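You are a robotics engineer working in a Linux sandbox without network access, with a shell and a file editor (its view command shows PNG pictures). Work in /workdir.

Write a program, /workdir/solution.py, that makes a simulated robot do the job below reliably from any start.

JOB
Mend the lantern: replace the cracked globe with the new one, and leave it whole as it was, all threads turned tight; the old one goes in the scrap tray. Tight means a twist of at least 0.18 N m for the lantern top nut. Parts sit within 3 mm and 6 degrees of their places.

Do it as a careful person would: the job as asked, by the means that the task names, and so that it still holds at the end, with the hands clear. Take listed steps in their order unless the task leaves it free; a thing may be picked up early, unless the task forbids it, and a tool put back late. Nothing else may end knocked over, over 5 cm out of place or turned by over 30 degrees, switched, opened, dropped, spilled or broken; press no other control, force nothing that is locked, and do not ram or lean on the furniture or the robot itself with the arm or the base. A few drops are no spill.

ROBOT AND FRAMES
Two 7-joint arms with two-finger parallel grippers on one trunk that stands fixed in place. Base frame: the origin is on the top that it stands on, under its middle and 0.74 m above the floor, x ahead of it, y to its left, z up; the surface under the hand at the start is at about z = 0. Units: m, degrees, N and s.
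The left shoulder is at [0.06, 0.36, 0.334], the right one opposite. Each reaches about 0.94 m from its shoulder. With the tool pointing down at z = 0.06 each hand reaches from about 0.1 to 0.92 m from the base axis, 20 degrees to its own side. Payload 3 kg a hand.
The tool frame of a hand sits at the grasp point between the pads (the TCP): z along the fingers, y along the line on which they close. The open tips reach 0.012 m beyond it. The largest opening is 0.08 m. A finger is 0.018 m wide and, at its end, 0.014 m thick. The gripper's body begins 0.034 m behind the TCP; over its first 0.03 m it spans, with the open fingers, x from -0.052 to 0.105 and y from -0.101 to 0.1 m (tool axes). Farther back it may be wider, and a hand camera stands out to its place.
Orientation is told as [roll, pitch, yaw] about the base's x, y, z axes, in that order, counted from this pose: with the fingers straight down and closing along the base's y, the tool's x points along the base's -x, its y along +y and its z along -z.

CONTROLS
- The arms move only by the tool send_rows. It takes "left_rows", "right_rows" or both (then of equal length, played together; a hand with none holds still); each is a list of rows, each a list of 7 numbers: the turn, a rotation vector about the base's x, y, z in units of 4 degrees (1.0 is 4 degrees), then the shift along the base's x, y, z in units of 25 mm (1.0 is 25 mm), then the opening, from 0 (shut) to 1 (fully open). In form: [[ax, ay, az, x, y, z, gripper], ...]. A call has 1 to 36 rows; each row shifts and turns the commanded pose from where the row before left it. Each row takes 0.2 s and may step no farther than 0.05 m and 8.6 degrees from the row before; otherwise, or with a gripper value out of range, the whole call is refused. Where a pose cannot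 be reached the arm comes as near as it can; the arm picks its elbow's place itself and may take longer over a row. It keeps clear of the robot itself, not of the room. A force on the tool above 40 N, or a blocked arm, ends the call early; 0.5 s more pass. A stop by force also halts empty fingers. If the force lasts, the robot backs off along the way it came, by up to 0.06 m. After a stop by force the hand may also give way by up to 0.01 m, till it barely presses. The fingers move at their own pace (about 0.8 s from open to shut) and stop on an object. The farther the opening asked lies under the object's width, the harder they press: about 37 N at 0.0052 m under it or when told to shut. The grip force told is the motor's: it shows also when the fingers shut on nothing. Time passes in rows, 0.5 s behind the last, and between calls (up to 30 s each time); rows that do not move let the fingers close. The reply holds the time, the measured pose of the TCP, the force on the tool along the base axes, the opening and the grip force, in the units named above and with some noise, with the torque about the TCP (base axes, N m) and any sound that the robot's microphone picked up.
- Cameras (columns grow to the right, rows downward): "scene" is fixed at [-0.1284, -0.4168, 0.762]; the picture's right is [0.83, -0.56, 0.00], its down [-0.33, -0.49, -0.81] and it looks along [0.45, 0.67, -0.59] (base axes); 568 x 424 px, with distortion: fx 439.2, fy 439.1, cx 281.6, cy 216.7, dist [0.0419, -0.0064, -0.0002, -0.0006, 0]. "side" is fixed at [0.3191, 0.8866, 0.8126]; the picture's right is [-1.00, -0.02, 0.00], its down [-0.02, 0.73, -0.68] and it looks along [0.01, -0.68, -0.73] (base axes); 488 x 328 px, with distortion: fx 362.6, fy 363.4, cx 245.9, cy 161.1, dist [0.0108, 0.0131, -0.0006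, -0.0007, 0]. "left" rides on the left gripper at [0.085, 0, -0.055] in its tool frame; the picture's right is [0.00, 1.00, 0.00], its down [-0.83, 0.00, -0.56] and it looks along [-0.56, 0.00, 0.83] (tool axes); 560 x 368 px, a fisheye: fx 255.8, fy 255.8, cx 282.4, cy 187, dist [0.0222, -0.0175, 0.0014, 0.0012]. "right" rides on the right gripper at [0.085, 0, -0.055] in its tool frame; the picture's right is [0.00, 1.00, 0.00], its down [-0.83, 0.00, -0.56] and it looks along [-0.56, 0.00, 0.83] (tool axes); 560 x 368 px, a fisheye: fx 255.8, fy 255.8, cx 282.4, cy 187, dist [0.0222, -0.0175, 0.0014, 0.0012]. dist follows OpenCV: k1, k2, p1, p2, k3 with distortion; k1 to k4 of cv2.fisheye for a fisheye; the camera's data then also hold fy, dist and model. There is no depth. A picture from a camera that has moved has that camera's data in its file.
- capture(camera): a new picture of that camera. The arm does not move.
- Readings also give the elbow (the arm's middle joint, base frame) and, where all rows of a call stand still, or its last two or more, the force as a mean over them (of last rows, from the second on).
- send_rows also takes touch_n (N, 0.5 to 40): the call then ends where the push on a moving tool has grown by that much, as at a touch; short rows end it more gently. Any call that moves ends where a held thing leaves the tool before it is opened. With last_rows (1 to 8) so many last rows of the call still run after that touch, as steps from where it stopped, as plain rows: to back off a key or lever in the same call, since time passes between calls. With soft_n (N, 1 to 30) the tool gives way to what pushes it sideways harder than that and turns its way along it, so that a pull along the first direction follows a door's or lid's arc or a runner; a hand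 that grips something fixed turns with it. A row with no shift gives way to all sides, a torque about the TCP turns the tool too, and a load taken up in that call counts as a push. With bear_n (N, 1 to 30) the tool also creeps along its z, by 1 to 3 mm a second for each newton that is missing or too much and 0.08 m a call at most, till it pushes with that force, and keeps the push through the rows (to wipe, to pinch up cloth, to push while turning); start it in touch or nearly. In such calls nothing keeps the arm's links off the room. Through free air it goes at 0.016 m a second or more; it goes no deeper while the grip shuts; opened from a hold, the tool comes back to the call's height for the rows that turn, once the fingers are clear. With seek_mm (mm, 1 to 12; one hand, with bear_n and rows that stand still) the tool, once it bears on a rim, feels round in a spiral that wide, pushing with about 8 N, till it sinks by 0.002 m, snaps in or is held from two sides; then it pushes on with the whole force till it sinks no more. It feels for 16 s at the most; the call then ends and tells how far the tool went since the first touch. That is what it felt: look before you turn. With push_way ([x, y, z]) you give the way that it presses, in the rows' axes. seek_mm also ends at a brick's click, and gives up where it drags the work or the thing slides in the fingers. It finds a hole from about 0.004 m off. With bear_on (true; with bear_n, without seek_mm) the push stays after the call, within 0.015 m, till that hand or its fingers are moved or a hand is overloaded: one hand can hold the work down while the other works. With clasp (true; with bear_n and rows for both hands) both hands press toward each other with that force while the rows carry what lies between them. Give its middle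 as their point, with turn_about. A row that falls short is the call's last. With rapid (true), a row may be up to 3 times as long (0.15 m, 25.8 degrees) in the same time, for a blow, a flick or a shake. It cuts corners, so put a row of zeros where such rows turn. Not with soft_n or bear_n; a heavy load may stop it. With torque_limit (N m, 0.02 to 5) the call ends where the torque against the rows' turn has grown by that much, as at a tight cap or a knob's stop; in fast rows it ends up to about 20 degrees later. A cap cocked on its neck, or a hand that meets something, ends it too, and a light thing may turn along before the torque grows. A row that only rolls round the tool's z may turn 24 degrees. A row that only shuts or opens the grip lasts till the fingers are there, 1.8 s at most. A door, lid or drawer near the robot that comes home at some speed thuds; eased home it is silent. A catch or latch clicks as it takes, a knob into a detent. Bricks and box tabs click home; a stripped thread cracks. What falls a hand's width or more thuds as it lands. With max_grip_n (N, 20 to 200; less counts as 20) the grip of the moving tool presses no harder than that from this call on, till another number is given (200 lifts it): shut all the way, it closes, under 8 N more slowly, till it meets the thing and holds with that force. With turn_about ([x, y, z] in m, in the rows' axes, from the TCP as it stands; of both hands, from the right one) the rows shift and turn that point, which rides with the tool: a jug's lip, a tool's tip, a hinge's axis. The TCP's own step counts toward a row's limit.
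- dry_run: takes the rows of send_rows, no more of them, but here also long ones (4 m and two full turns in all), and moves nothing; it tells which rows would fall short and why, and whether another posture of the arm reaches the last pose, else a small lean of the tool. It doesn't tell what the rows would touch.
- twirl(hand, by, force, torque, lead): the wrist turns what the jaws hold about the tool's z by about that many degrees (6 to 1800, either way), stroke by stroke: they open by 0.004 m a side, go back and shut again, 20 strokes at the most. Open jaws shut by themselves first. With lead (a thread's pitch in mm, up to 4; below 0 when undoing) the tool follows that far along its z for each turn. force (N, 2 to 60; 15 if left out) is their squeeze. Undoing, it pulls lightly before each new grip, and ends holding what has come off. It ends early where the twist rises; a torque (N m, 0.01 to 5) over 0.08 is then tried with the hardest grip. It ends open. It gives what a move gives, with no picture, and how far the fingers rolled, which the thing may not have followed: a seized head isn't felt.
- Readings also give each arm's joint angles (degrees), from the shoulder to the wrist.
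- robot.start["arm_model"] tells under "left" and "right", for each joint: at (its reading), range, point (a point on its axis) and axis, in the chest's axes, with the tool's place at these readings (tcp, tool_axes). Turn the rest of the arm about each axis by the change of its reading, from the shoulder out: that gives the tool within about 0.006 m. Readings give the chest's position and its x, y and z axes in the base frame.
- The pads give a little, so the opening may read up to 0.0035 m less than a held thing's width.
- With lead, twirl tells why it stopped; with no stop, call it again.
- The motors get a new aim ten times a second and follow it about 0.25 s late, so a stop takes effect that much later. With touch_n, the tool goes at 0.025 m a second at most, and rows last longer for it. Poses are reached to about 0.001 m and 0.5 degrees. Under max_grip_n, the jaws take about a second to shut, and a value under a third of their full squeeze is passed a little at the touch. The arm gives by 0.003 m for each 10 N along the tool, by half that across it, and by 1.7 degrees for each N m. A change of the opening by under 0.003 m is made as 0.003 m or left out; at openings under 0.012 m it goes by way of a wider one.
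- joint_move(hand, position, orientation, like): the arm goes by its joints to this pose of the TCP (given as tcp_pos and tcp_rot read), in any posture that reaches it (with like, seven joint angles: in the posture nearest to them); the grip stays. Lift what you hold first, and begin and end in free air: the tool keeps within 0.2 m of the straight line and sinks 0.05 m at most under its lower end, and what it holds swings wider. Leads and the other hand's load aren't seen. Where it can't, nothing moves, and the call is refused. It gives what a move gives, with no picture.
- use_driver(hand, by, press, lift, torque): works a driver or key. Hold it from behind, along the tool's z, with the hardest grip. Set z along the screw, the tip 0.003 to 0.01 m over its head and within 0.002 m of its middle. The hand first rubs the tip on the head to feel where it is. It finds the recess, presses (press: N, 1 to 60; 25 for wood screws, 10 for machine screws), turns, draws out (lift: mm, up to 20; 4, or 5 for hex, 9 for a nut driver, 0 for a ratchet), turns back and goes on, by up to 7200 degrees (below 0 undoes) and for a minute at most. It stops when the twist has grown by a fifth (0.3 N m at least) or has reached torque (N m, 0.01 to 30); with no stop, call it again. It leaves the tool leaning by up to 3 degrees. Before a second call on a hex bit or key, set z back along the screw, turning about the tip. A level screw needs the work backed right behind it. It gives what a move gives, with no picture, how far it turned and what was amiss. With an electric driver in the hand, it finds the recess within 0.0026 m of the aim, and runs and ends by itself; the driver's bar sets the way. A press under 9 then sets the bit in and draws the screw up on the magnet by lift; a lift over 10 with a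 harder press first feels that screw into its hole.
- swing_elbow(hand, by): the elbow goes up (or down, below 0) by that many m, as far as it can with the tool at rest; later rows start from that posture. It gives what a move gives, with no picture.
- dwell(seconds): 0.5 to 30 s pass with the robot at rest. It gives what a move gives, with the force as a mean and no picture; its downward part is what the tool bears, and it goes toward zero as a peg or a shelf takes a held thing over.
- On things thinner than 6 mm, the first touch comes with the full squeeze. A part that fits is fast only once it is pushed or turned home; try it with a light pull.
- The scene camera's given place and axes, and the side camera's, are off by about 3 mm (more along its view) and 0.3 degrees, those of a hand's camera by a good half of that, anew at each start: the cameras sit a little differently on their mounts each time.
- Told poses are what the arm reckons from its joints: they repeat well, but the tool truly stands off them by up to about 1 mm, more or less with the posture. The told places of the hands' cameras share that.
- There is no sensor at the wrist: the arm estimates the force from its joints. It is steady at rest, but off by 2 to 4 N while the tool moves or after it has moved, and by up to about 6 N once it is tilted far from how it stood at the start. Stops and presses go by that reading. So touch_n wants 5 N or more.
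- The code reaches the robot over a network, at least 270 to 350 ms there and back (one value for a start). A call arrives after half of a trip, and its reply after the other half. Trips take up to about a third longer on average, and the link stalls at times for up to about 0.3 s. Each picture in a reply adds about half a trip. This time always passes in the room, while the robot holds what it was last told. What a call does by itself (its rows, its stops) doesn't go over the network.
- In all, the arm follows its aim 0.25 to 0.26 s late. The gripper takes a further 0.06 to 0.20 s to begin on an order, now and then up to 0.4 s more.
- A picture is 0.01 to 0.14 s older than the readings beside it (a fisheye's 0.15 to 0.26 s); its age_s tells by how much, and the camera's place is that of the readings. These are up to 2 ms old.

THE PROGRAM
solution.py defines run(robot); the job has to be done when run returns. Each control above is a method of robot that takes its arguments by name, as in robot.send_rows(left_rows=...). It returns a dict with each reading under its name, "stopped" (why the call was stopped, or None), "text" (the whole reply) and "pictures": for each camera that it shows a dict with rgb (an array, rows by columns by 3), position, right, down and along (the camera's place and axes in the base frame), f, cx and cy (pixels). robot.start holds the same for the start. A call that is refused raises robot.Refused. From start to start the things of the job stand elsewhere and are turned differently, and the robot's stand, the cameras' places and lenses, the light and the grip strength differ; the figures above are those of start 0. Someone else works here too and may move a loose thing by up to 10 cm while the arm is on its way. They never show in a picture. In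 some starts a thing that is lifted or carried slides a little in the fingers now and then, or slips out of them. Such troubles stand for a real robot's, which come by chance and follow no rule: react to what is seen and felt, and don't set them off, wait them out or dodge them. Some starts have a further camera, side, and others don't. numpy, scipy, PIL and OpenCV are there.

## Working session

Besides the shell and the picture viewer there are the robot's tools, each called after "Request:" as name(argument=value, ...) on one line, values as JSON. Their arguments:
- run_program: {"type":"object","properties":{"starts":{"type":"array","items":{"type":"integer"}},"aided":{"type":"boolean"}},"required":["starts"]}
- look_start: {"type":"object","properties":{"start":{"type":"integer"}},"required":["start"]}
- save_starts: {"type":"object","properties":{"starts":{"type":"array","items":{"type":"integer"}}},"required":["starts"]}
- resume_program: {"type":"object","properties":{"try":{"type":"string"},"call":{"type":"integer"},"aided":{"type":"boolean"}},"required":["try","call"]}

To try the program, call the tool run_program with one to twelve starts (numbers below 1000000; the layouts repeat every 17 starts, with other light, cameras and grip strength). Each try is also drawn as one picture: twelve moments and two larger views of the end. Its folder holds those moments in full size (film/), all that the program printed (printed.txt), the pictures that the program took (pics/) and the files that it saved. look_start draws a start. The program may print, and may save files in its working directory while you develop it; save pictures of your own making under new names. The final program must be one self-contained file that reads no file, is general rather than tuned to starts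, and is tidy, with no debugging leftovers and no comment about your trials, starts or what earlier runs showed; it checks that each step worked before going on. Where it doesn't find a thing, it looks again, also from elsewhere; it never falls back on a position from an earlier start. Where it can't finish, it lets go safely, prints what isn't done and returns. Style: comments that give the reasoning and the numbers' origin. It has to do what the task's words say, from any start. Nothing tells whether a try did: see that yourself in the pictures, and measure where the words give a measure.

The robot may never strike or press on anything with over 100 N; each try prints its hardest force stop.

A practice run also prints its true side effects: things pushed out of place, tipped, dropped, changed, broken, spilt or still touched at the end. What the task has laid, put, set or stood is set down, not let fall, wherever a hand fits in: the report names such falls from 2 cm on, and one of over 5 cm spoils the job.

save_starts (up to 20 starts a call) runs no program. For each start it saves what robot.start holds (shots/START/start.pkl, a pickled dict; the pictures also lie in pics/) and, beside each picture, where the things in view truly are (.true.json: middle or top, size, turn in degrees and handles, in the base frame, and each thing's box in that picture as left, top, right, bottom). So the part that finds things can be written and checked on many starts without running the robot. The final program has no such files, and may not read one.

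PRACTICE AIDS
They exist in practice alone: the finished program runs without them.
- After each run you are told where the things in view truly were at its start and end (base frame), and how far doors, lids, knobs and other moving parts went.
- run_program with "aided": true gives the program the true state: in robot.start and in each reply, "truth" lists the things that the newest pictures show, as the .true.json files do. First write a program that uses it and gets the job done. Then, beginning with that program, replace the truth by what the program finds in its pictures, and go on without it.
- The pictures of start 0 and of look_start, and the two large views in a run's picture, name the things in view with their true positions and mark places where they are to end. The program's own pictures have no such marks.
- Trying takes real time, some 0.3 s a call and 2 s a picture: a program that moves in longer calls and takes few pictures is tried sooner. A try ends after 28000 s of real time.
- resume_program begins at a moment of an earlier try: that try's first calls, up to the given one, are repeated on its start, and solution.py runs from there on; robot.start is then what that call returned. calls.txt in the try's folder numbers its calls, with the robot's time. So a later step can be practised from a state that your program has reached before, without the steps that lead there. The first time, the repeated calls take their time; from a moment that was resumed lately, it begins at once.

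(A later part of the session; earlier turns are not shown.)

View /workdir/dev/m1.png

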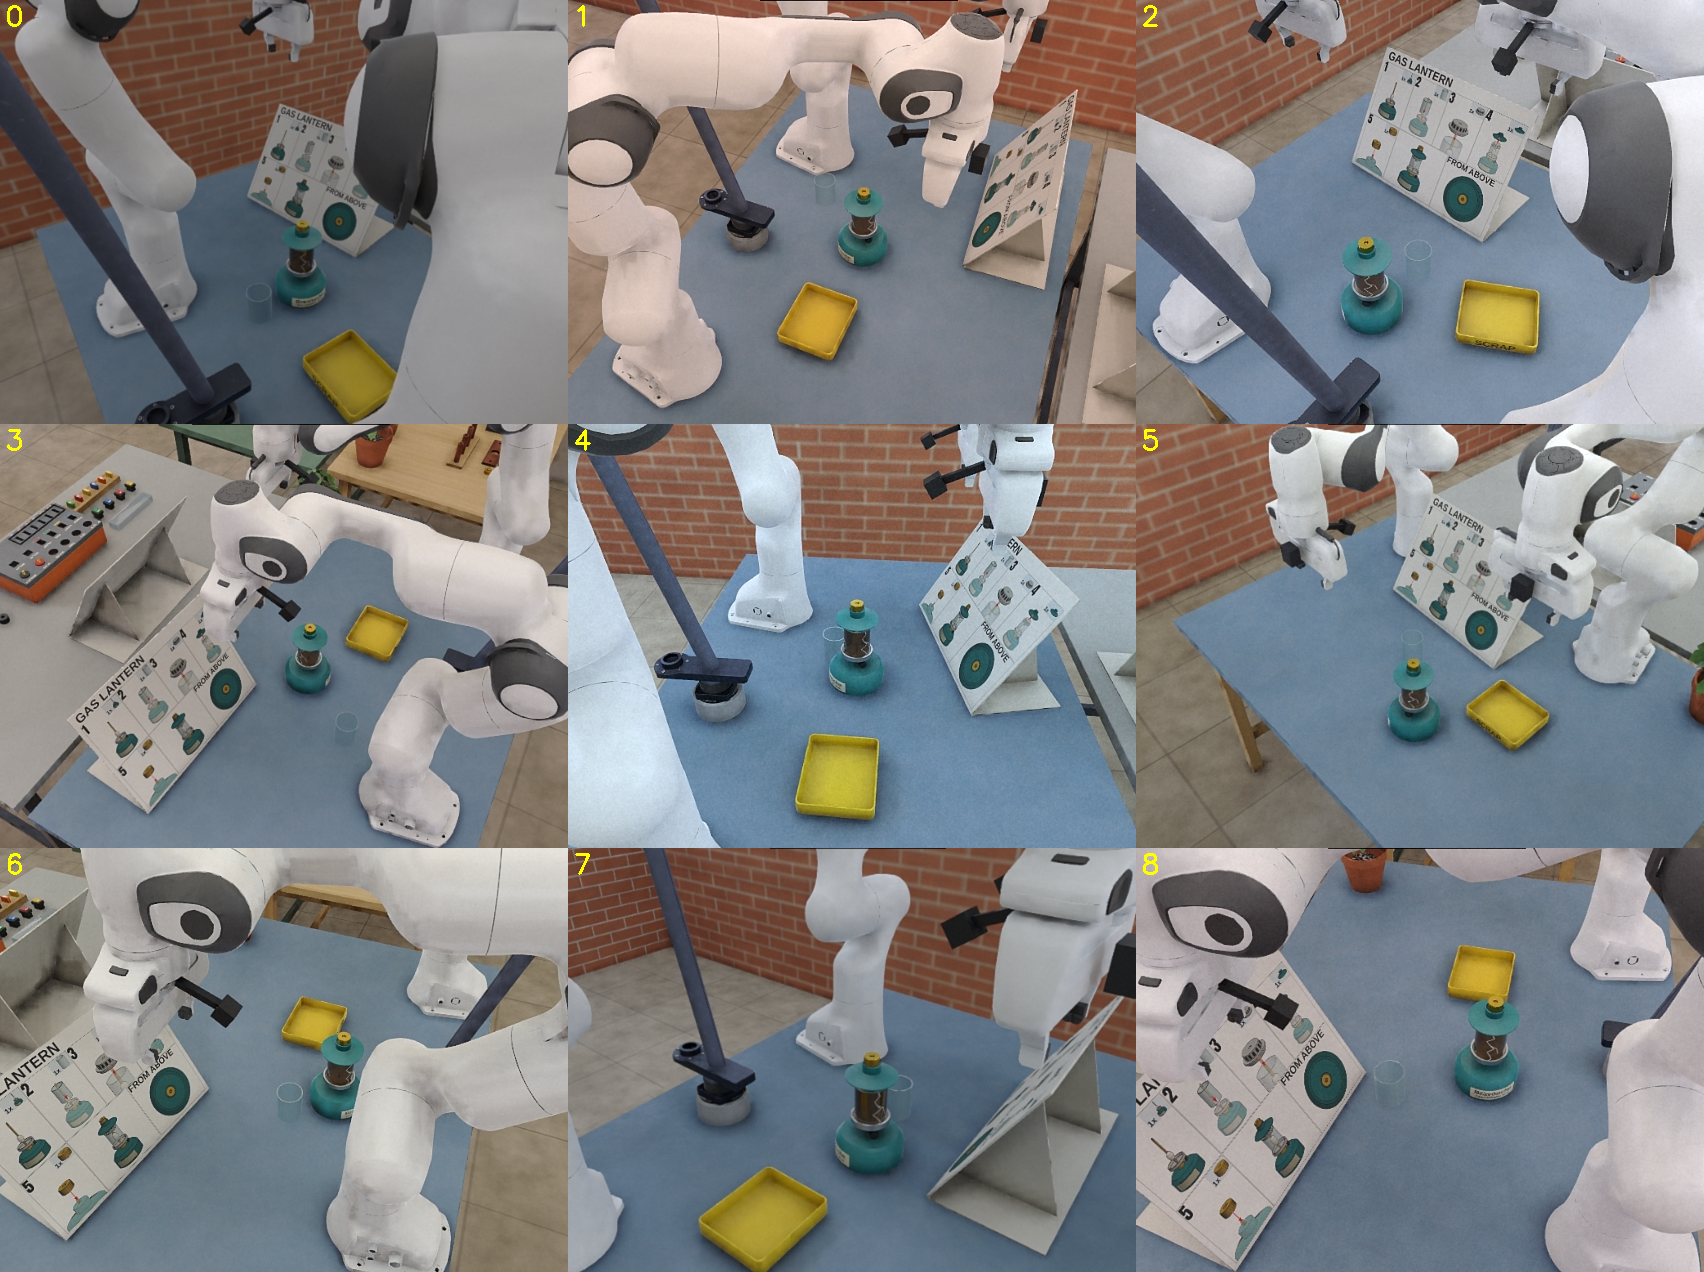

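View /workdir/dev/m2.png

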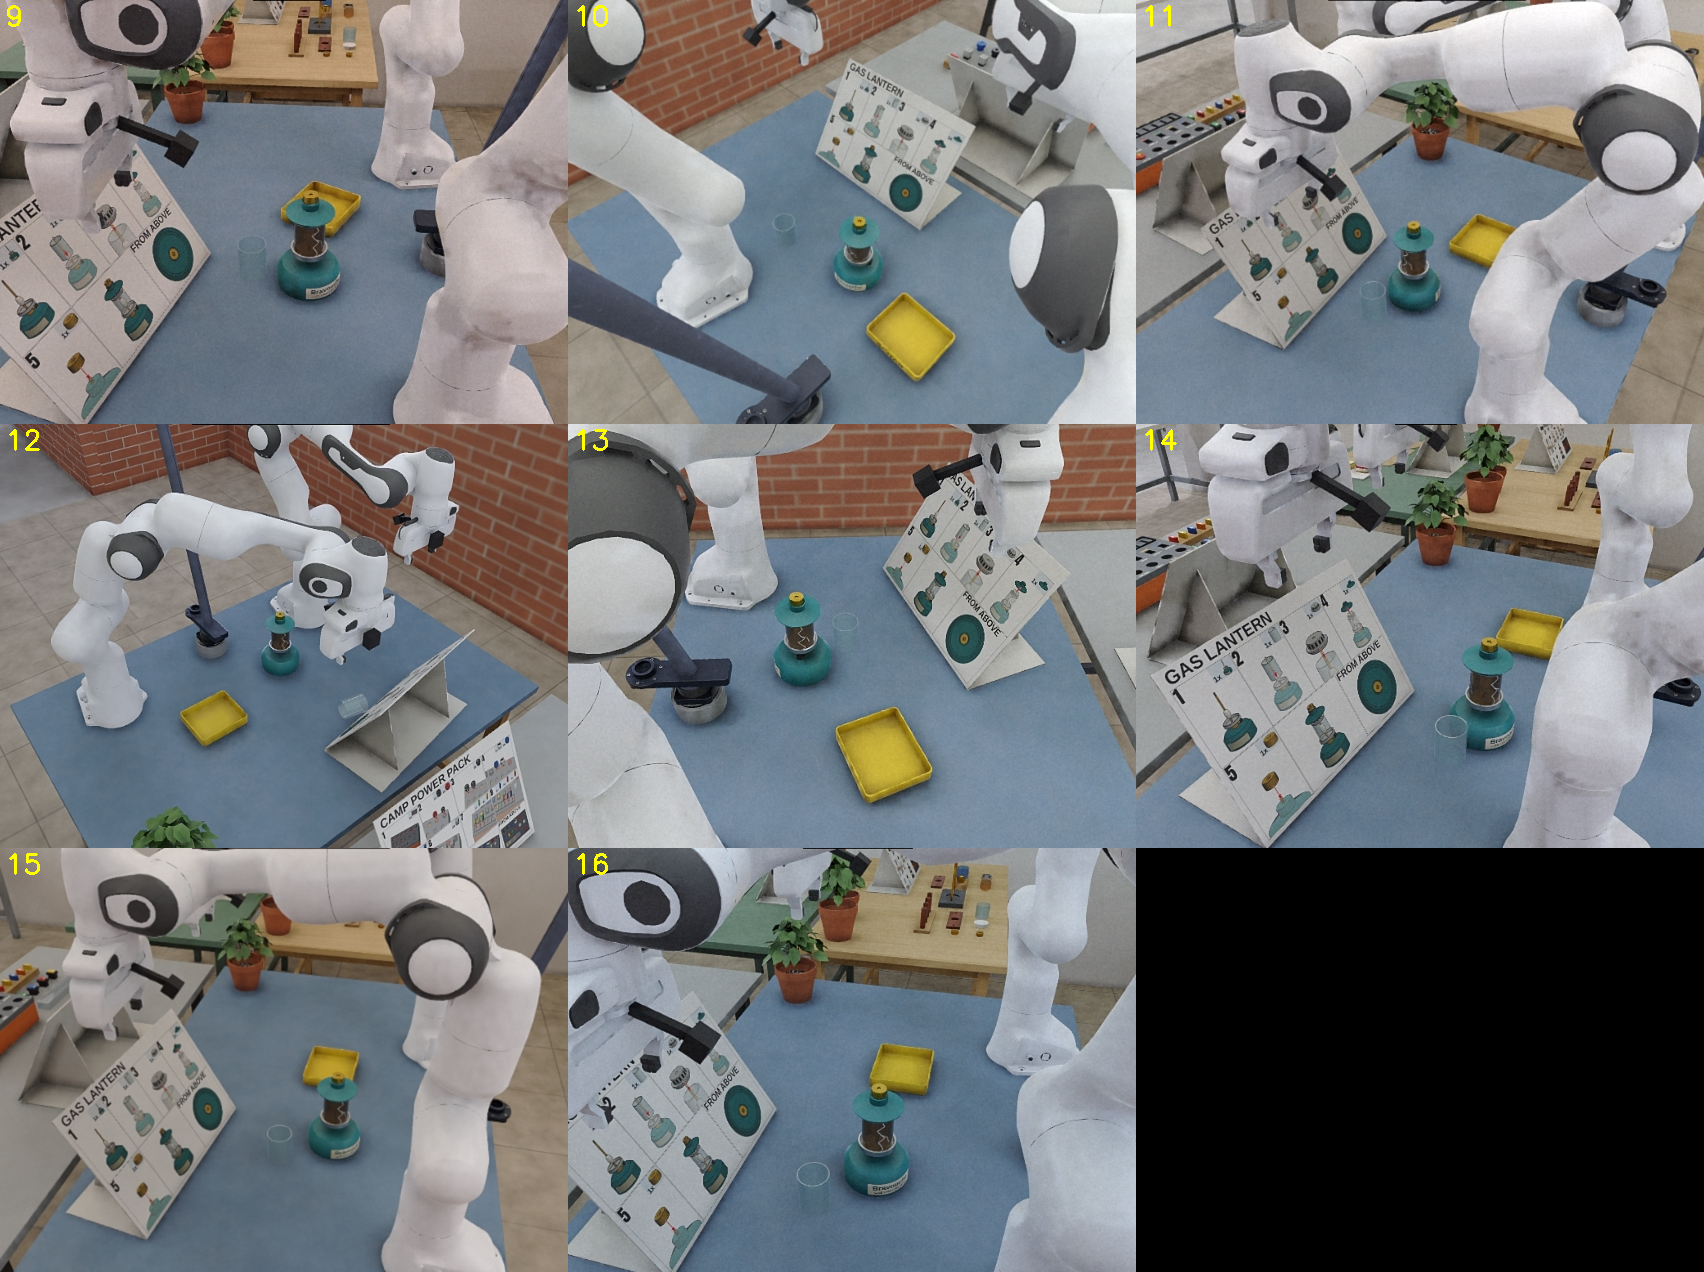

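```bash
cd /workdir; cat shots/12/pics/000_scene.true.json; echo; cat shots/5/pics/000_scene.true.json; echo; cat shots/5/pics/000_side.true.json; echo; python3 -c "
import cv2,numpy as np
def up(p,box,s): 
    im=cv2.imread(p)[box[1]:box[3],box[0]:box[2]]; return cv2.resize(im,None,fx=s,fy=s,interpolation=cv2.INTER_CUBIC)
ims=[]
for i in (12,5):
    row=[cv2.resize(cv2.imread(f'shots/{i}/pics/000_{c}.png'),(560,380)) for c in ('side','left','right')]
    ims.append(np.hstack(row))
cv2.imwrite('dev/a.png',np.vstack(ims))
a=cv2.rotate(up('shots/0/pics/000_left.png',(110,40,410,240),4),cv2.ROTATE_180)
cv2.imwrite('dev/b.png',a)
"
```

```text
{"time_s": 0.0, "things": [{"name": "gas lantern base", "centre": [0.193, 0.136, 0.099], "size": [0.12, 0.12, 0.197], "yaw": -149.0, "tilt": 0, "foot_top_z": [0.0, 0.197], "box": [261, 191, 300, 252]}, {"name": "new globe", "centre": [0.486, 0.175, 0.028], "size": [0.056, 0.056, 0.07], "yaw": -11.0, "tilt": 90, "foot_top_z": [-0.007, 0.063], "box": [337, 269, 369, 295]}, {"name": "vent ring", "centre": [0.194, 0.136, 0.152], "size": [0.058, 0.058, 0.021], "yaw": -150.0, "tilt": 0, "foot_top_z": [0.141, 0.162]}, {"name": "lantern hood", "centre": [0.193, 0.136, 0.175], "size": [0.088, 0.088, 0.025], "yaw": -149.0, "tilt": 0, "foot_top_z": [0.162, 0.187], "box": [265, 191, 295, 209]}, {"name": "lantern top nut", "centre": [0.193, 0.136, 0.193], "size": [0.026, 0.025, 0.013], "yaw": -149.0, "tilt": 0, "foot_top_z": [0.187, 0.2], "box": [276, 187, 285, 196]}, {"name": "cracked globe", "centre": [0.194, 0.136, 0.112], "size": [0.056, 0.056, 0.07], "yaw": -150.0, "tilt": 0, "foot_top_z": [0.077, 0.147], "box": [271, 208, 290, 226]}, {"name": "scrap tray", "top": [0.27, -0.16, 0.004], "size": [0.14, 0.12], "yaw": -90.0}, {"name": "leaflet",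 "centre": [0.605, 0.242, 0.133], "size": [0.42, 0.193, 0.265], "yaw": -81.0, "tilt": 0, "foot_top_z": [0.0, 0.265], "box": [324, 205, 475, 369]}]}
{"time_s": 0.0, "things": [{"name": "gas lantern base", "centre": [0.548, 0.17, 0.099], "size": [0.12, 0.12, 0.197], "yaw": 25.0, "tilt": 0, "foot_top_z": [0.0, 0.197], "box": [252, 239, 304, 318]}, {"name": "new globe", "centre": [0.406, 0.009, 0.035], "size": [0.056, 0.056, 0.07], "yaw": 64.0, "tilt": 0, "foot_top_z": [0.0, 0.07], "box": [265, 205, 287, 237]}, {"name": "lantern hood", "centre": [0.548, 0.17, 0.174], "size": [0.088, 0.088, 0.025], "yaw": 25.0, "tilt": 0, "foot_top_z": [0.162, 0.187], "box": [257, 236, 298, 266]}, {"name": "lantern top nut", "centre": [0.548, 0.17, 0.193], "size": [0.026, 0.025, 0.013], "yaw": 25.0, "tilt": 0, "foot_top_z": [0.187, 0.2], "box": [271, 235, 284, 248]}, {"name": "cracked globe", "centre": [0.548, 0.17, 0.112], "size": [0.056, 0.056, 0.07], "yaw": 25.0, "tilt": 0, "foot_top_z": [0.077, 0.147], "box": [265, 263, 291, 285]}, {"name": "scrap tray", "top": [0.38, 0.31, 0.004], "size": [0.14, 0.12], "yaw": 90.0}, {"name": "scrap tray", "centre": [0.38, 0.31, 0.015], "size": [0.15, 0.13, 0.03], "yaw": 90.0, "tilt": 0, "foot_top_z": [0.0, 0.03], "box": [331, 256, 413, 327]}]}
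{"time_s": 0.0, "things": [{"name": "gas lantern base", "centre": [0.548, 0.17, 0.099], "size": [0.12, 0.12, 0.197], "yaw": 25.0, "tilt": 0, "foot_top_z": [0.0, 0.197], "box": [226, 122, 265, 185]}, {"name": "new globe", "centre": [0.406, 0.009, 0.035], "size": [0.056, 0.056, 0.07], "yaw": 64.0, "tilt": 0, "foot_top_z": [0.0, 0.07], "box": [259, 199, 280, 230]}, {"name": "lantern hood", "centre": [0.548, 0.17, 0.174], "size": [0.088, 0.088, 0.025], "yaw": 25.0, "tilt": 0, "foot_top_z": [0.162, 0.187], "box": [230, 123, 261, 143]}, {"name": "lantern top nut", "centre": [0.548, 0.17, 0.193], "size": [0.026, 0.025, 0.013], "yaw": 25.0, "tilt": 0, "foot_top_z": [0.187, 0.2], "box": [241, 120, 250, 129]}, {"name": "cracked globe", "centre": [0.548, 0.17, 0.112], "size": [0.056, 0.056, 0.07], "yaw": 25.0, "tilt": 0, "foot_top_z": [0.077, 0.147], "box": [236, 141, 255, 159]}, {"name": "scrap tray", "top": [0.38, 0.31, 0.004], "size": [0.14, 0.12], "yaw": 90.0}, {"name": "scrap tray", "centre": [0.38, 0.31, 0.015], "size": [0.15, 0.13, 0.03], "yaw": 90.0, "tilt": 0, "foot_top_z": [0.0, 0.03], "box": [146, 161, 209, 210]}]}
```

View /workdir/dev/a.png

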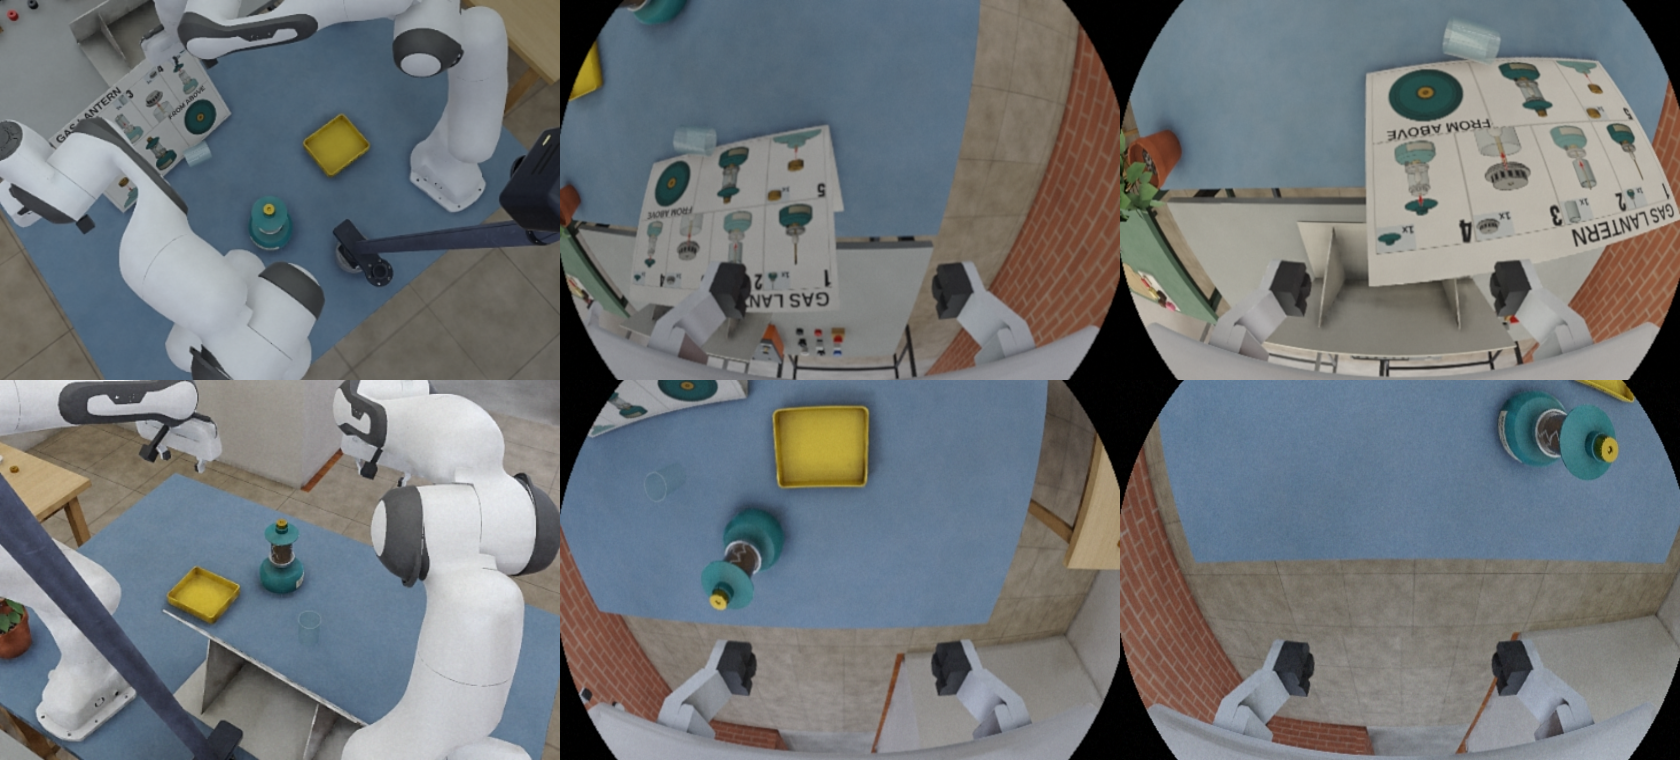

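View /workdir/dev/b.png

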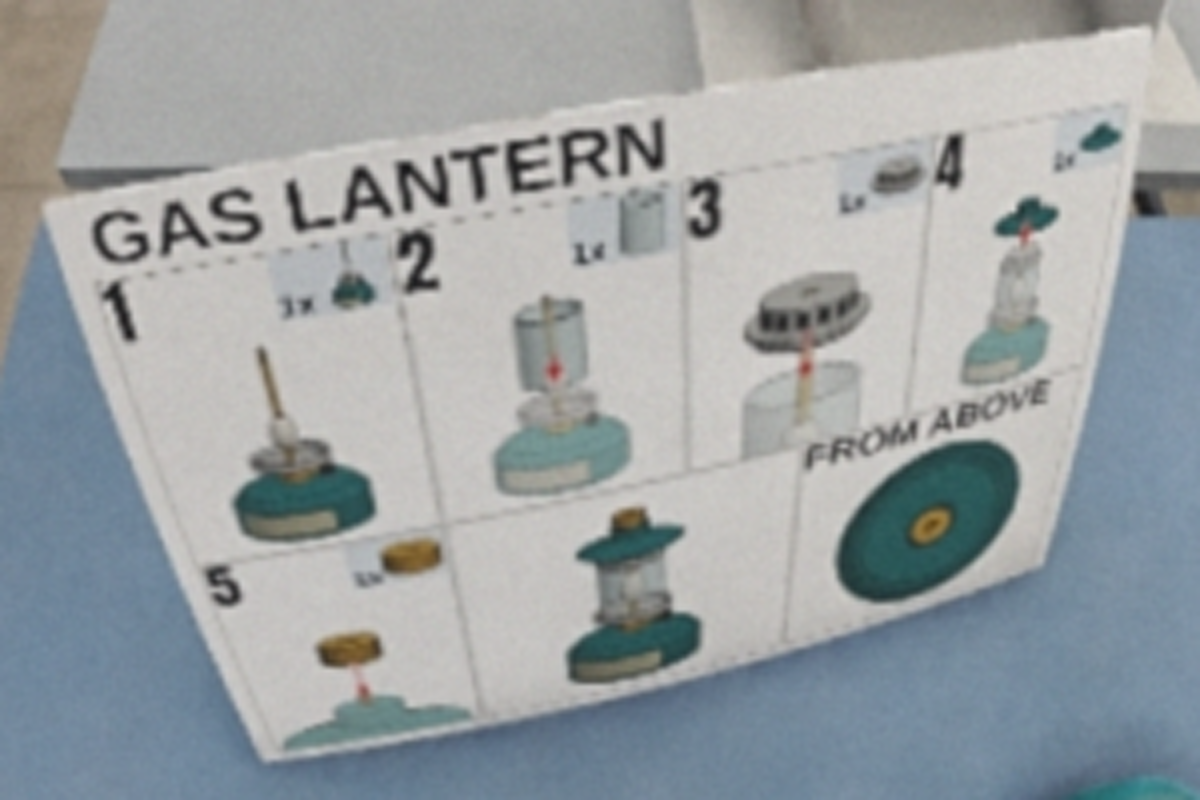

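```bash
cd /workdir; cat > dev/lib0.py <<'EOF'
import numpy as np, pickle, time
from scipy.spatial.transform import Rotation as Rot
R0=np.diag([-1.,1,-1])
def rpy2R(rpy): return Rot.from_euler('xyz',rpy,degrees=True).as_matrix()@R0
def R2rpy(R): return Rot.from_matrix(R@R0.T).as_euler('xyz',degrees=True)
def tool(az,tilt=0,roll=0):
    # az: direction (deg) the camera looks / the fingers lean toward; tilt from straight down
    return Rot.from_euler('z',az,degrees=True).as_matrix()@Rot.from_euler('y',-tilt,degrees=True).as_matrix()@R0@Rot.from_euler('z',roll,degrees=True).as_matrix()
class Bot:
    def __init__(s,robot):
        s.r=robot; s.last=robot.start; s.g={h:min(1,robot.start[h+'_grip_width']/0.08) for h in('left','right')}; s.n=0; s.truth={}
        for h in s.g:
            if robot.start[h+'_grip_force']>5: s.g[h]=0
        s.note(robot.start)
    def note(s,rep):
        if 'left_tcp_pos' in rep: s.last=rep
        t=rep.get('truth')
        if t:
            for th in (t['things'] if isinstance(t,dict) else t): s.truth[th['name']]=th
        return rep
    def call(s,name,**k):
        return s.note(getattr(s.r,name)(**k))
    def p(s,h): return np.array(s.last[h+'_tcp_pos'])
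    def R(s,h): return rpy2R(s.last[h+'_tcp_rot'])
    def rows(s,h,p=None,R=None,g=None,step=0.04,ang=8,p0=None,Ra=None):
        p0=s.p(h) if p0 is None else p0; Ra=s.R(h) if Ra is None else Ra
        d=np.zeros(3) if p is None else np.array(p)-p0
        w=np.zeros(3) if R is None else np.degrees(Rot.from_matrix(R@Ra.T).as_rotvec())
        n=int(max(1,np.ceil(np.linalg.norm(d)/step),np.ceil(np.linalg.norm(w)/ang)))
        if g is not None: s.g[h]=g
        return [[*(w/n/4),*(d/n/0.025),s.g[h]] for _ in range(n)]
    def move(s,h,p=None,R=None,g=None,step=0.04,ang=8,still=0,**k):
        rows=s.rows(h,p,R,g,step,ang)+[[0]*6+[s.g[h]]]*still
        rows=[[float(x) for x in r] for r in rows]
        for i in range(0,len(rows),36):
            rep=s.call('send_rows',**{h+'_rows':rows[i:i+36]},**k)
            if rep['stopped']: print('STOP',rep['stopped']); break
        return rep
    def grip(s,h,w,**k):
        s.g[h]=float(np.clip(w/0.08,0,1))
        return s.call('send_rows',**{h+'_rows':[[0]*6+[s.g[h]]]},**k)
    def snap(s,cam,name=None):
        rep=s.call('capture',camera=cam); pic=rep['pictures'][cam]
        if name: pickle.dump(dict(pic=pic,state={k:v for k,v in rep.items() if k!='pictures'},truth=dict(s.truth)),open(f'{name}.pkl','wb'))
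        return pic
    def show(s,h,tag=''):
        l=s.last; print(tag,'t',l['t'],h,l[h+'_tcp_pos'],l[h+'_tcp_rot'],'F',l[h+'_force'],'M',l[h+'_moment'],'w',l[h+'_grip_width'],l[h+'_grip_force'],'q',l[h+'_joint angles'])
EOF
cat > dev/e1.py <<'EOF'
def run(robot):
    b=Bot(robot)
    print(type(robot.start.get('truth')), robot.start.get('truth'))
    print([m for m in dir(robot) if not m.startswith('_')])
    c=np.array(b.truth['gas lantern base']['centre']); c[2]=0
    rep=b.move('left',[0.35,0.5,0.46],tool(0))
    print(rep['text'], list(rep['pictures']), list(rep))
    # right hand: look from above
    b.move('right',c+[0,0,0.40],tool(45)); b.show('right'); b.snap('right','a1')
    b.move('right',c+[0,0,0.24],tool(45)); b.show('right'); b.snap('right','a2')
    u=np.array([np.cos(np.radians(70)),np.sin(np.radians(70)),0])
    b.move('right',c-u*0.12+[0,0,0.3],tool(70,40)); b.show('right'); b.snap('right','a3')
    b.move('right',c-u*0.09+[0,0,0.16],tool(70,70)); b.show('right'); b.snap('right','a4')
    b.move('right',c-u*0.08+[0,0,0.12],tool(70,85)); b.show('right'); b.snap('right','a5')
    b.snap('scene','a6'); b.snap('side','a7')
    rep=b.call('dry_run',right_rows=[[0,0,0,0,0,-8,1]]); print(rep)
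    b.move('right',c-u*0.15+[0,0,0.35],tool(70,85)); b.show('right')
    b.move('right',[0.33,0.05,0.42],tool(90,115)); b.show('right')
    b.move('left',[0.33,0.3,0.40],tool(0)); b.show('left'); b.snap('right','a8')
    b.move('left',[0.33,0.3,0.40],tool(-90)); b.show('left'); b.snap('right','a9'); b.snap('left','a10')
EOF
cat dev/lib0.py dev/e1.py > solution.py
```

```text
(no output)
```

Request:
run_program(starts=[0], aided=true)

```text
start 0: the program ran to its end; ended at 27 s after 21 calls; force stops 0; side effects: none; picture: runs/002_start0/film.png
truly, at the start (base frame, m): gas lantern base middle [0.329, 0.187, 0.099], turned -11.0 degrees; new globe middle [0.209, 0.178, 0.035], turned -62.0 degrees; lantern hood middle [0.329, 0.187, 0.174], turned -11.0 degrees; lantern top nut middle [0.329, 0.187, 0.193], turned -11.0 degrees; cracked globe middle [0.329, 0.187, 0.112], turned -11.0 degrees; scrap tray top [0.27, -0.06, 0.004], turned -90.0 degrees; leaflet middle [0.567, 0.426, 0.133], turned -78.0 degrees
truly, at the end (base frame, m): gas lantern base middle [0.329, 0.187, 0.099], turned -11.0 degrees; new globe middle [0.209, 0.178, 0.035], turned -62.0 degrees; lantern hood middle [0.329, 0.187, 0.174], turned -11.0 degrees; lantern top nut middle [0.329, 0.187, 0.193], turned -11.0 degrees; cracked globe middle [0.329, 0.187, 0.112], turned -11.0 degrees; scrap tray top [0.27, -0.06, 0.004], turned -90.0 degrees; leaflet middle [0.567, 0.426, 0.133], turned -78.0 degrees; scrap tray middle [0.27, -0.06, 0.015], turned -90.0 degrees
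6] M [0.62, 0.16, 0.62] w 0.08 0.1 q [-32.0, -37.8, 101.3, 149.6, 164.0, 49.3, -134.6]
 t 14.5 right [0.2975, 0.1008, 0.1752] [-0.7, -66.7, 70.9] F [1.2, -1.7, -3.6] M [0.54, 0.16, 0.59] w 0.08 0.1 q [-32.0, -37.7, 101.2, 149.6, 163.7, 49.3, -134.4]
{'stopped': None, 'text': 'right hand would fall short: row 1 (row 1: joint 5 at its end (1 is at the shoulder); short by 0.198 m and 0.0 degrees; another posture of the arm reaches the last pose)', 'right hand would fall short': 'row 1 (row 1: joint 5 at its end (1 is at the shoulder); short by 0.198 m and 0.0 degrees; another posture of the arm reaches the last pose)', 'truth': [{'name': 'gas lantern base', 'centre': [0.329, 0.187, 0.099], 'size': [0.12, 0.12, 0.197], 'yaw': -11.0, 'tilt': 0, 'foot_top_z': [0.0, 0.197]}, {'name': 'new globe', 'centre': [0.209, 0.178, 0.035], 'size': [0.056, 0.056, 0.07], 'yaw': -62.0, 'tilt': 0, 'foot_top_z': [0.0, 0.07]}, {'name': 'vent ring', 'centre': [0.329, 0.187, 0.152], 'size': [0.058, 0.058, 0.021], 'yaw': -11.0, 'tilt': 0, 'foot_top_z': [0.141, 0.162]}, {'name': 'lantern hood', 'centre': [0.329, 0.187, 0.174], 'size': [0.088, 0.088, 0.025], 'yaw': -11.0, 'tilt': 0, 'foot_top_z': [0.162, 0.187]}, {'name': 'lantern top nut', 'centre': [0.329, 0.187, 0.193], 'size': [0.026, 0.025, 0.013], 'yaw': -11.0, 'tilt': 0, 'foot_top_z': [0.187, 0.2]}, {'name': 'cracked globe', 'centre': [0.329, 0.187, 0.112], 'size': [0.056, 0.056, 0.07], 'yaw': -11.0, 'tilt': 0, 'foot_top_z': [0.077, 0.147]}, {'name': 'scrap tray', 'top': [0.27, -0.06, 0.004], 'size': [0.14, 0.12], 'yaw': -90.0}, {'name': 'scrap tray', 'centre': [0.27, -0.06, 0.015], 'size': [0.15, 0.13, 0.03], 'yaw': -90.0, 'tilt': 0, 'foot_top_z': [0.0, 0.03]}, {'name': 'leaflet', 'centre': [0.567, 0.426, 0.133], 'size': [0.42, 0.193, 0.265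], 'yaw': -78.0, 'tilt': 0, 'foot_top_z': [0.0, 0.265]}], 'pictures': {}}
 t 18.2 right [0.2772, 0.0449, 0.3505] [4.8, -84.9, 65.4] F [0.7, 1.3, -3.7] M [0.25, 0.15, 0.49] w 0.08 0.0 q [7.1, -50.8, 59.1, 164.4, 159.7, 51.4, -124.6]
 t 20.1 right [0.33, 0.0507, 0.4202] [-179.3, -65.0, -90.9] F [1.3, 0.9, -6.5] M [0.65, -0.04, 0.69] w 0.08 0.1 q [-11.7, -24.2, 52.5, 159.4, 147.1, 100.4, -141.0]
 t 22.3 left [0.3297, 0.3006, 0.4] [0.1, 0.0, 0.0] F [0.7, 0.8, 0.7] M [-0.15, 0.05, 0.1] w 0.08 0.1 q [-9.4, -55.8, 15.9, 152.4, 13.1, 82.5, -1.9]
 t 26.0 left [0.3302, 0.3001, 0.3999] [-0.3, 0.0, -90.0] F [1.7, 0.4, 1.1] M [-0.06, 0.19, 0.07] w 0.08 0.2 q [16.1, -53.0, -2.7, 152.5, -2.1, 80.7, -75.2]
```

```bash
cd /workdir; ls runs/002_start0 runs/002_start0/*/ | head -80; cut -c1-400 runs/002_start0/printed.txt | head -40; cat runs/002_start0/calls.txt | cut -c1-150 | head -8
```

```text
runs/002_start0:
a1.pkl
a10.pkl
a2.pkl
a3.pkl
a4.pkl
a5.pkl
a6.pkl
a7.pkl
a8.pkl
a9.pkl
calls.txt
film
film.png
pics
printed.txt
solution.py

runs/002_start0/film/:
00_0s.png
01_0s.png
02_6s.png
03_6s.png
04_13s.png
05_13s.png
06_15s.png
07_15s.png
08_22s.png
09_22s.png
10_27s.png
11_27s.png

runs/002_start0/pics/:
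000_left.json
000_left.png
000_right.json
000_right.png
000_scene.json
000_scene.png
000_side.json
000_side.png
003_right.json
003_right.png
006_right.json
006_right.png
008_right.json
008_right.png
011_right.json
011_right.png
013_right.json
013_right.png
014_scene.json
014_scene.png
015_side.json
015_side.png
021_right.json
021_right.png
023_right.json
023_right.png
024_left.json
024_left.png
<class 'list'> [{'name': 'gas lantern base', 'centre': [0.329, 0.187, 0.099], 'size': [0.12, 0.12, 0.197], 'yaw': -11.0, 'tilt': 0, 'foot_top_z': [0.0, 0.197]}, {'name': 'new globe', 'centre': [0.209, 0.178, 0.035], 'size': [0.056, 0.056, 0.07], 'yaw': -62.0, 'tilt': 0, 'foot_top_z': [0.0, 0.07]}, {'name': 'lantern hood', 'centre': [0.329, 0.187, 0.174], 'size': [0.088, 0.088, 0.025], 'yaw': -11.0
['Refused', 'start']
t: 1.5
left_tcp_pos: [0.3497, 0.5008, 0.4599]
left_tcp_rot: [0.0, -0.2, 0.0]
left_force: [0.9, 0.2, 1.7]
left_moment: [-0.04, 0.03, 0.05]
left_grip_width: 0.08
left_grip_force: 0.1
left_joint angles: [-19.7, -43.5, -4.4, 138.7, -3.0, 84.5, -22.6]
left_elbow: [-0.0909, 0.313, 0.62]
right_tcp_pos: [0.4831, 0.0437, 0.4201]
right_tcp_rot: [-0.1, 0.0, 0.0]
right_force: [0.3, 0.6, -0.3]
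right_moment: [-0.08, 0.09, 0.07]
right_grip_width: 0.08
right_grip_force: 0.0
right_joint angles: [38.8, 4.0, 5.0, 100.5, -0.4, 75.6, 43.9]
right_elbow: [0.1369, -0.2891, 0.6429]
left joints allow a turn about the tool's z of: [250.0, -210.0]
chest position: [0.0001, 0.0, 0.334]
chest axes: [[1.0, 0.0, 0.0], [0.0, 1.0, 0.0], [0.0, 0.0, 1.0]] [] ['stopped', 'text', 't', 'left_tcp_pos', 'left_tcp_rot', 'left_force', 'left_moment', 'left_grip_width', 'left_grip_force', 'left_joint angles', 'left_elbow', 'right_tcp_pos', 'right_tcp_rot', 'right_force', 'right_moment', 'right_grip_width', 'right_grip_force', 'right_joint angles', 'right_elbow', "left joints allow a turn about 
 t 3.6 right [0.3284, 0.1869, 0.4006] [-0.2, -0.1, 45.2] F [0.7, 1.0, -1.1] M [0.02, 0.25, 0.23] w 0.08 0.0 q [48.5, 9.0, 16.7, 97.3, -2.9, 74.0, 20.6]
 t 5.9 right [0.3294, 0.1873, 0.2398] [0.4, 0.2, 44.9] F [-1.5, -0.3, 1.3] M [-0.05, 0.08, 0.09] w 0.08 0.0 q [48.2, 16.8, 16.5, 111.3, -5.3, 52.8, 22.3]
 t 8.7 right [0.2879, 0.0733, 0.3002] [-0.1, -40.2, 69.8] F [1.4, 0.1, -2.1] M [0.22, 0.46, 0.46] w 0.08 0.1 q [72.5, -15.5, -3.2, 155.9, 43.0, -0.7, -43.8]
 t 12.9 right [0.2975, 0.101, 0.1751] [-1.1, -66.8, 71.2] F [1.4, -1.8, -3.6] M [0.62, 0.16, 0.62] w 0.08 0.1 q [-32.0, -37.8, 101.3, 149.6, 164.0, 49.3, -134.6]
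 t 14.5 right [0.2975, 0.1008, 0.1752] [-0.7, -66.7, 70.9] F [1.2, -1.7, -3.6] M [0.54, 0.16, 0.59] w 0.08 0.1 q [-32.0, -37.7, 101.2, 149.6, 163.7, 49.3, -134.4]
{'stopped': None, 'text': 'right hand would fall short: row 1 (row 1: joint 5 at its end (1 is at the shoulder); short by 0.198 m and 0.0 degrees; another posture of the arm reaches the last pose)', 'right hand would fall short': 'row 1 (row 1: joint 5 at its end (1 is at the shoulder); short by 0.198 m and 0.0 degrees; another posture of the arm reaches the last pose)', 'truth': [{'name': 'gas la
 t 18.2 right [0.2772, 0.0449, 0.3505] [4.8, -84.9, 65.4] F [0.7, 1.3, -3.7] M [0.25, 0.15, 0.49] w 0.08 0.0 q [7.1, -50.8, 59.1, 164.4, 159.7, 51.4, -124.6]
 t 20.1 right [0.33, 0.0507, 0.4202] [-179.3, -65.0, -90.9] F [1.3, 0.9, -6.5] M [0.65, -0.04, 0.69] w 0.08 0.1 q [-11.7, -24.2, 52.5, 159.4, 147.1, 100.4, -141.0]
 t 22.3 left [0.3297, 0.3006, 0.4] [0.1, 0.0, 0.0] F [0.7, 0.8, 0.7] M [-0.15, 0.05, 0.1] w 0.08 0.1 q [-9.4, -55.8, 15.9, 152.4, 13.1, 82.5, -1.9]
 t 26.0 left [0.3302, 0.3001, 0.3999] [-0.3, 0.0, -90.0] F [1.7, 0.4, 1.1] M [-0.06, 0.19, 0.07] w 0.08 0.2 q [16.1, -53.0, -2.7, 152.5, -2.1, 80.7, -75.2]
1 1.5 s send_rows
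2 3.6 s send_rows
3 3.9 s capture
4 5.9 s send_rows
5 6.3 s capture
6 8.7 s send_rows
7 9.0 s capture
8 12.9 s send_rows
```

View /workdir/runs/002_start0/film.png

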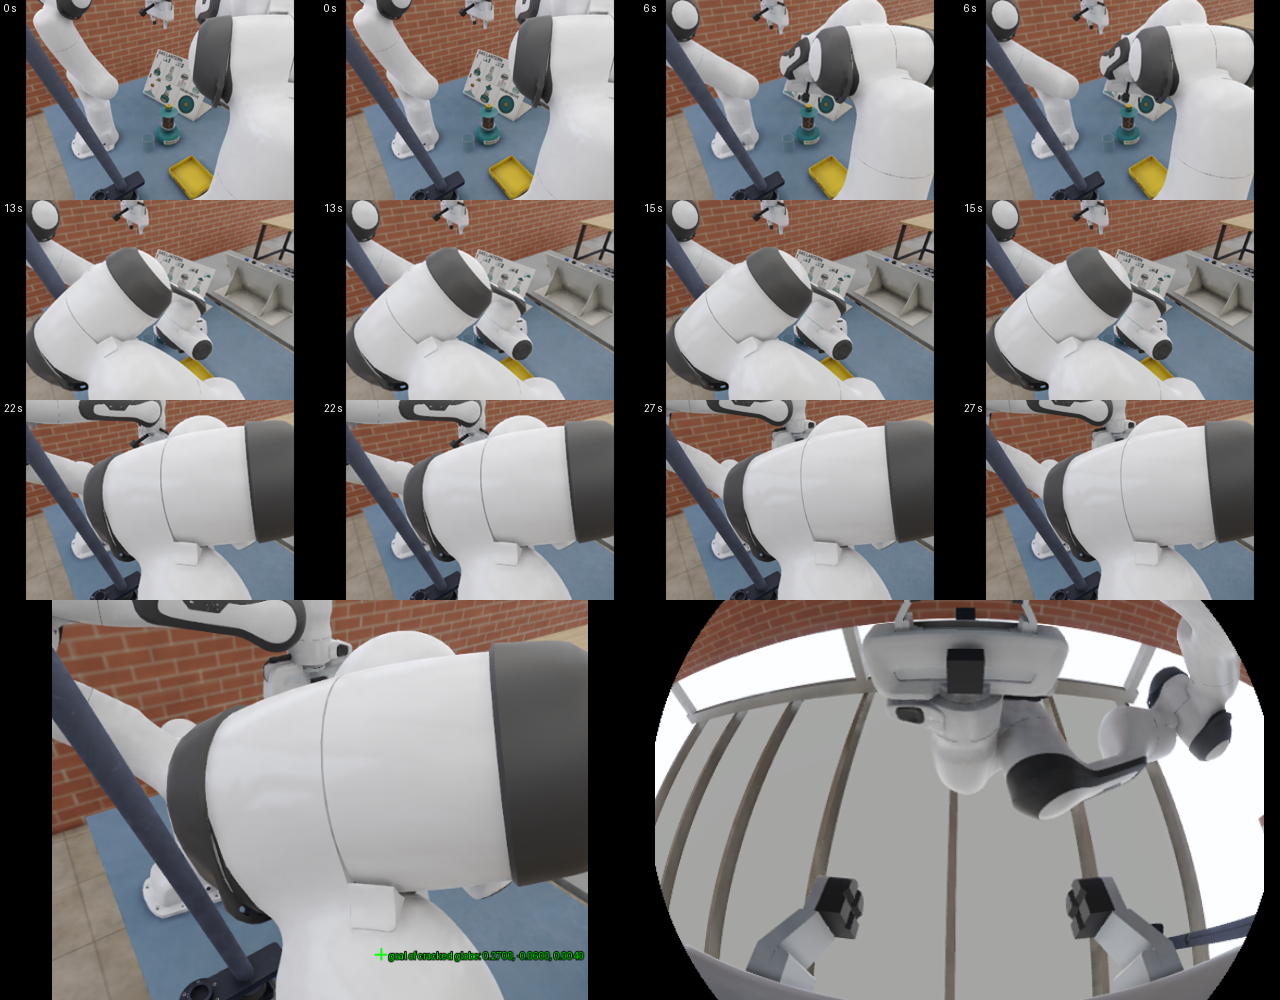

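```bash
cd /workdir; cat > dev/mont.py <<'EOF'
import sys,cv2,numpy as np,pickle
# usage: mont.py out cols scale files...  (file may be path@x0,y0,x1,y1[@r])
out,cols,sc=sys.argv[1],int(sys.argv[2]),float(sys.argv[3]); ims=[]
for f in sys.argv[4:]:
    a=f.split('@'); 
    im=pickle.load(open(a[0],'rb'))['pic']['rgb'][:,:,::-1] if a[0].endswith('pkl') else cv2.imread(a[0])
    if len(a)>1 and a[1]: x0,y0,x1,y1=map(int,a[1].split(',')); im=im[y0:y1,x0:x1]
    if len(a)>2: im=im[::-1,::-1]
    im=cv2.resize(np.ascontiguousarray(im),None,fx=sc,fy=sc,interpolation=cv2.INTER_CUBIC if sc>1 else cv2.INTER_AREA)
    cv2.putText(im,'/'.join(a[0].split('/')[-3:]).replace('pics/','').replace('runs/','')[:-4],(3,12),0,0.42,(0,255,255),1); ims.append(im)
H=max(i.shape[0] for i in ims); W=max(i.shape[1] for i in ims)
ims=[cv2.copyMakeBorder(i,0,H-i.shape[0],0,W-i.shape[1],0) for i in ims]
while len(ims)%cols: ims.append(ims[0]*0)
cv2.imwrite(out,np.vstack([np.hstack(ims[i:i+cols]) for i in range(0,len(ims),cols)]))
EOF
R=runs/002_start0; python3 dev/mont.py dev/a.png 3 1 $R/a{1,2,3,4,7,8}.pkl
```

```text
(no output)
```

View /workdir/dev/a.png

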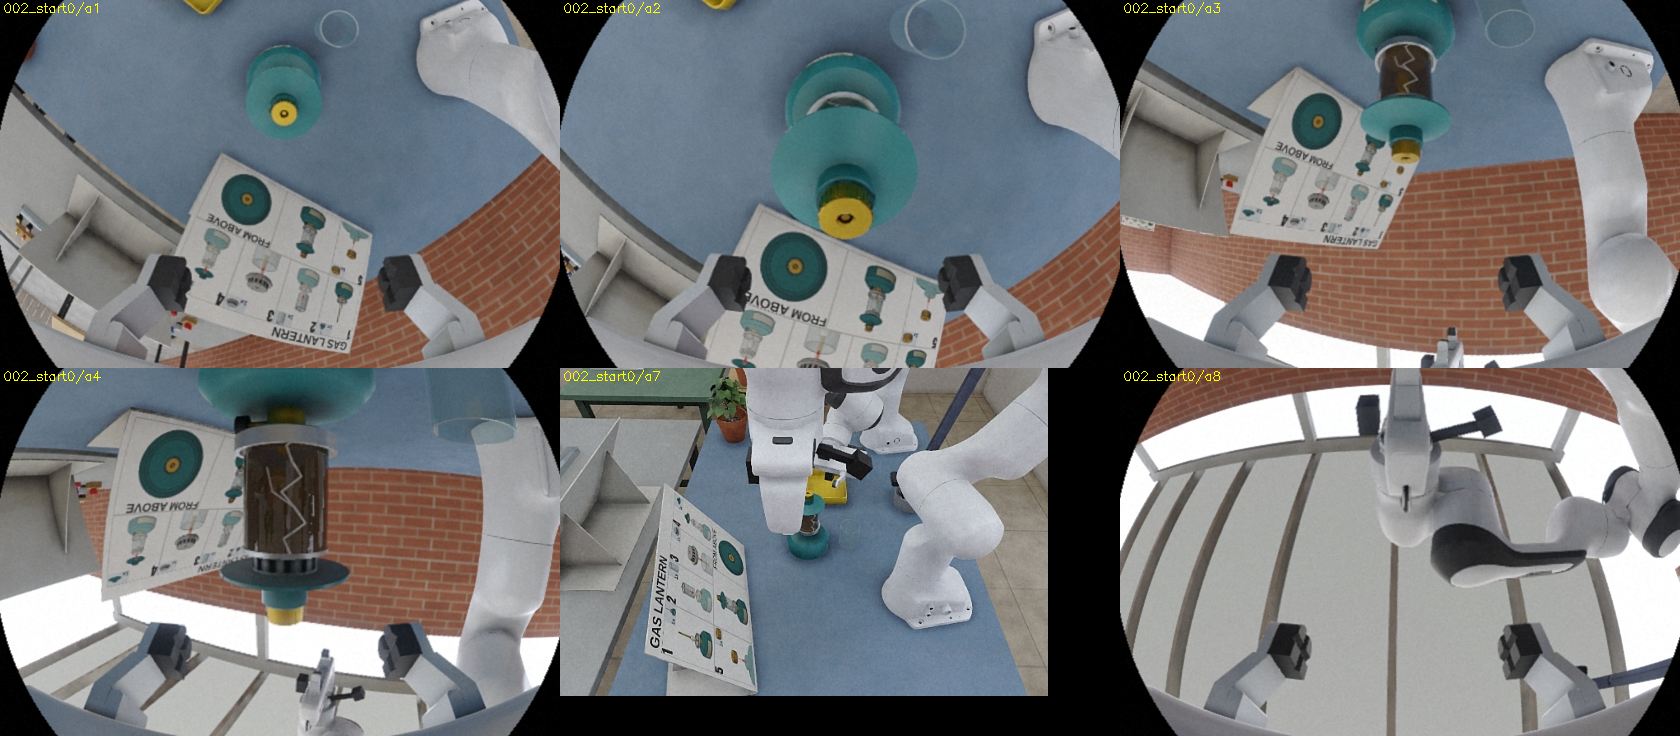

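```bash
cd /workdir; cat > dev/cam.py <<'EOF'
import numpy as np,cv2,pickle
def project(pic,P):
    P=np.asarray(P,float); d=P-pic['position']
    x,y,z=d@pic['right'],d@pic['down'],d@pic['along']; k=pic['dist']
    if pic['model']=='fisheye':
        r=np.hypot(x,y); th=np.arctan2(r,z); t2=th*th
        s=th*(1+t2*(k[0]+t2*(k[1]+t2*(k[2]+t2*k[3]))))/np.maximum(r,1e-12)
        u,v=x*s,y*s
    else:
        x,y=x/z,y/z; r2=x*x+y*y; s=1+r2*(k[0]+r2*(k[1]+r2*k[4]))
        u=x*s+2*k[2]*x*y+k[3]*(r2+2*x*x); v=y*s+k[2]*(r2+2*y*y)+2*k[3]*x*y
    return np.stack([pic['f']*u+pic['cx'],pic['fy']*v+pic['cy']],-1)
def plane(pic,o,a,b,ra,rb,px=0.00025,grid=0.01):
    A=np.arange(ra[0],ra[1],px); B=np.arange(rb[1],rb[0],-px)
    P=np.array(o)+A[None,:,None]*np.array(a)+B[:,None,None]*np.array(b)
    uv=project(pic,P).astype(np.float32)
    im=cv2.remap(pic['rgb'][:,:,::-1],uv[...,0],uv[...,1],cv2.INTER_CUBIC)
    if grid:
        for x in np.arange(np.ceil(ra[0]/grid),ra[1]/grid)*grid:
            i=int(round((x-ra[0])/px)); 
            for y in np.arange(np.ceil(rb[0]/grid),rb[1]/grid)*grid:
                j=int(round((rb[1]-y)/px)); cv2.drawMarker(im,(i,j),(0,0,255),0,4)
            cv2.putText(im,f'{x*1000:.0f}',(i-8,im.shape[0]-3),0,0.35,(0,255,255))
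        for y in np.arange(np.ceil(rb[0]/grid),rb[1]/grid)*grid:
            cv2.putText(im,f'{y*1000:.0f}',(0,int(round((rb[1]-y)/px))+4),0,0.35,(0,255,255))
    return im
def side(pic,c,ra,rb,**k):
    v=np.array([c[0],c[1],0])-pic['position']; v[2]=0; v/=np.linalg.norm(v)
    return plane(pic,[c[0],c[1],0],[v[1],-v[0],0],[0,0,1],ra,rb,**k)
def load(f): return pickle.load(open(f,'rb'))
EOF
cd dev; python3 -c "
from cam import *
d=load('../runs/002_start0/a4.pkl'); print(d['pic']['position'])
a=side(d['pic'],[0.329,0.187],(-0.07,0.07),(0.02,0.21))
d=load('../runs/002_start0/a8.pkl'); print(d['pic']['position'])
b=plane(d['pic'],d['state']['left_tcp_pos'],[1,0,0],[0,0,1],(-0.13,0.13),(-0.03,0.255),px=0.000375)
d=load('../runs/002_start0/a9.pkl'); 
c=plane(d['pic'],d['state']['left_tcp_pos'],[1,0,0],[0,0,1],(-0.03,0.13),(-0.03,0.255),px=0.000375)
cv2.imwrite('a.png',np.hstack([a[:760],b[:760],c[:760]]))
"
```

```text
[0.2702 0.0204 0.1192]
[0.3312 0.036  0.3195]Traceback (most recent call last):
  File "<string>", line 6, in <module>
    b=plane(d['pic'],d['state']['left_tcp_pos'],[1,0,0],[0,0,1],(-0.13,0.13),(-0.03,0.255),px=0.000375)
                     ~~~~~~~~~~^^^^^^^^^^^^^^^^
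KeyError: 'left_tcp_pos'
```

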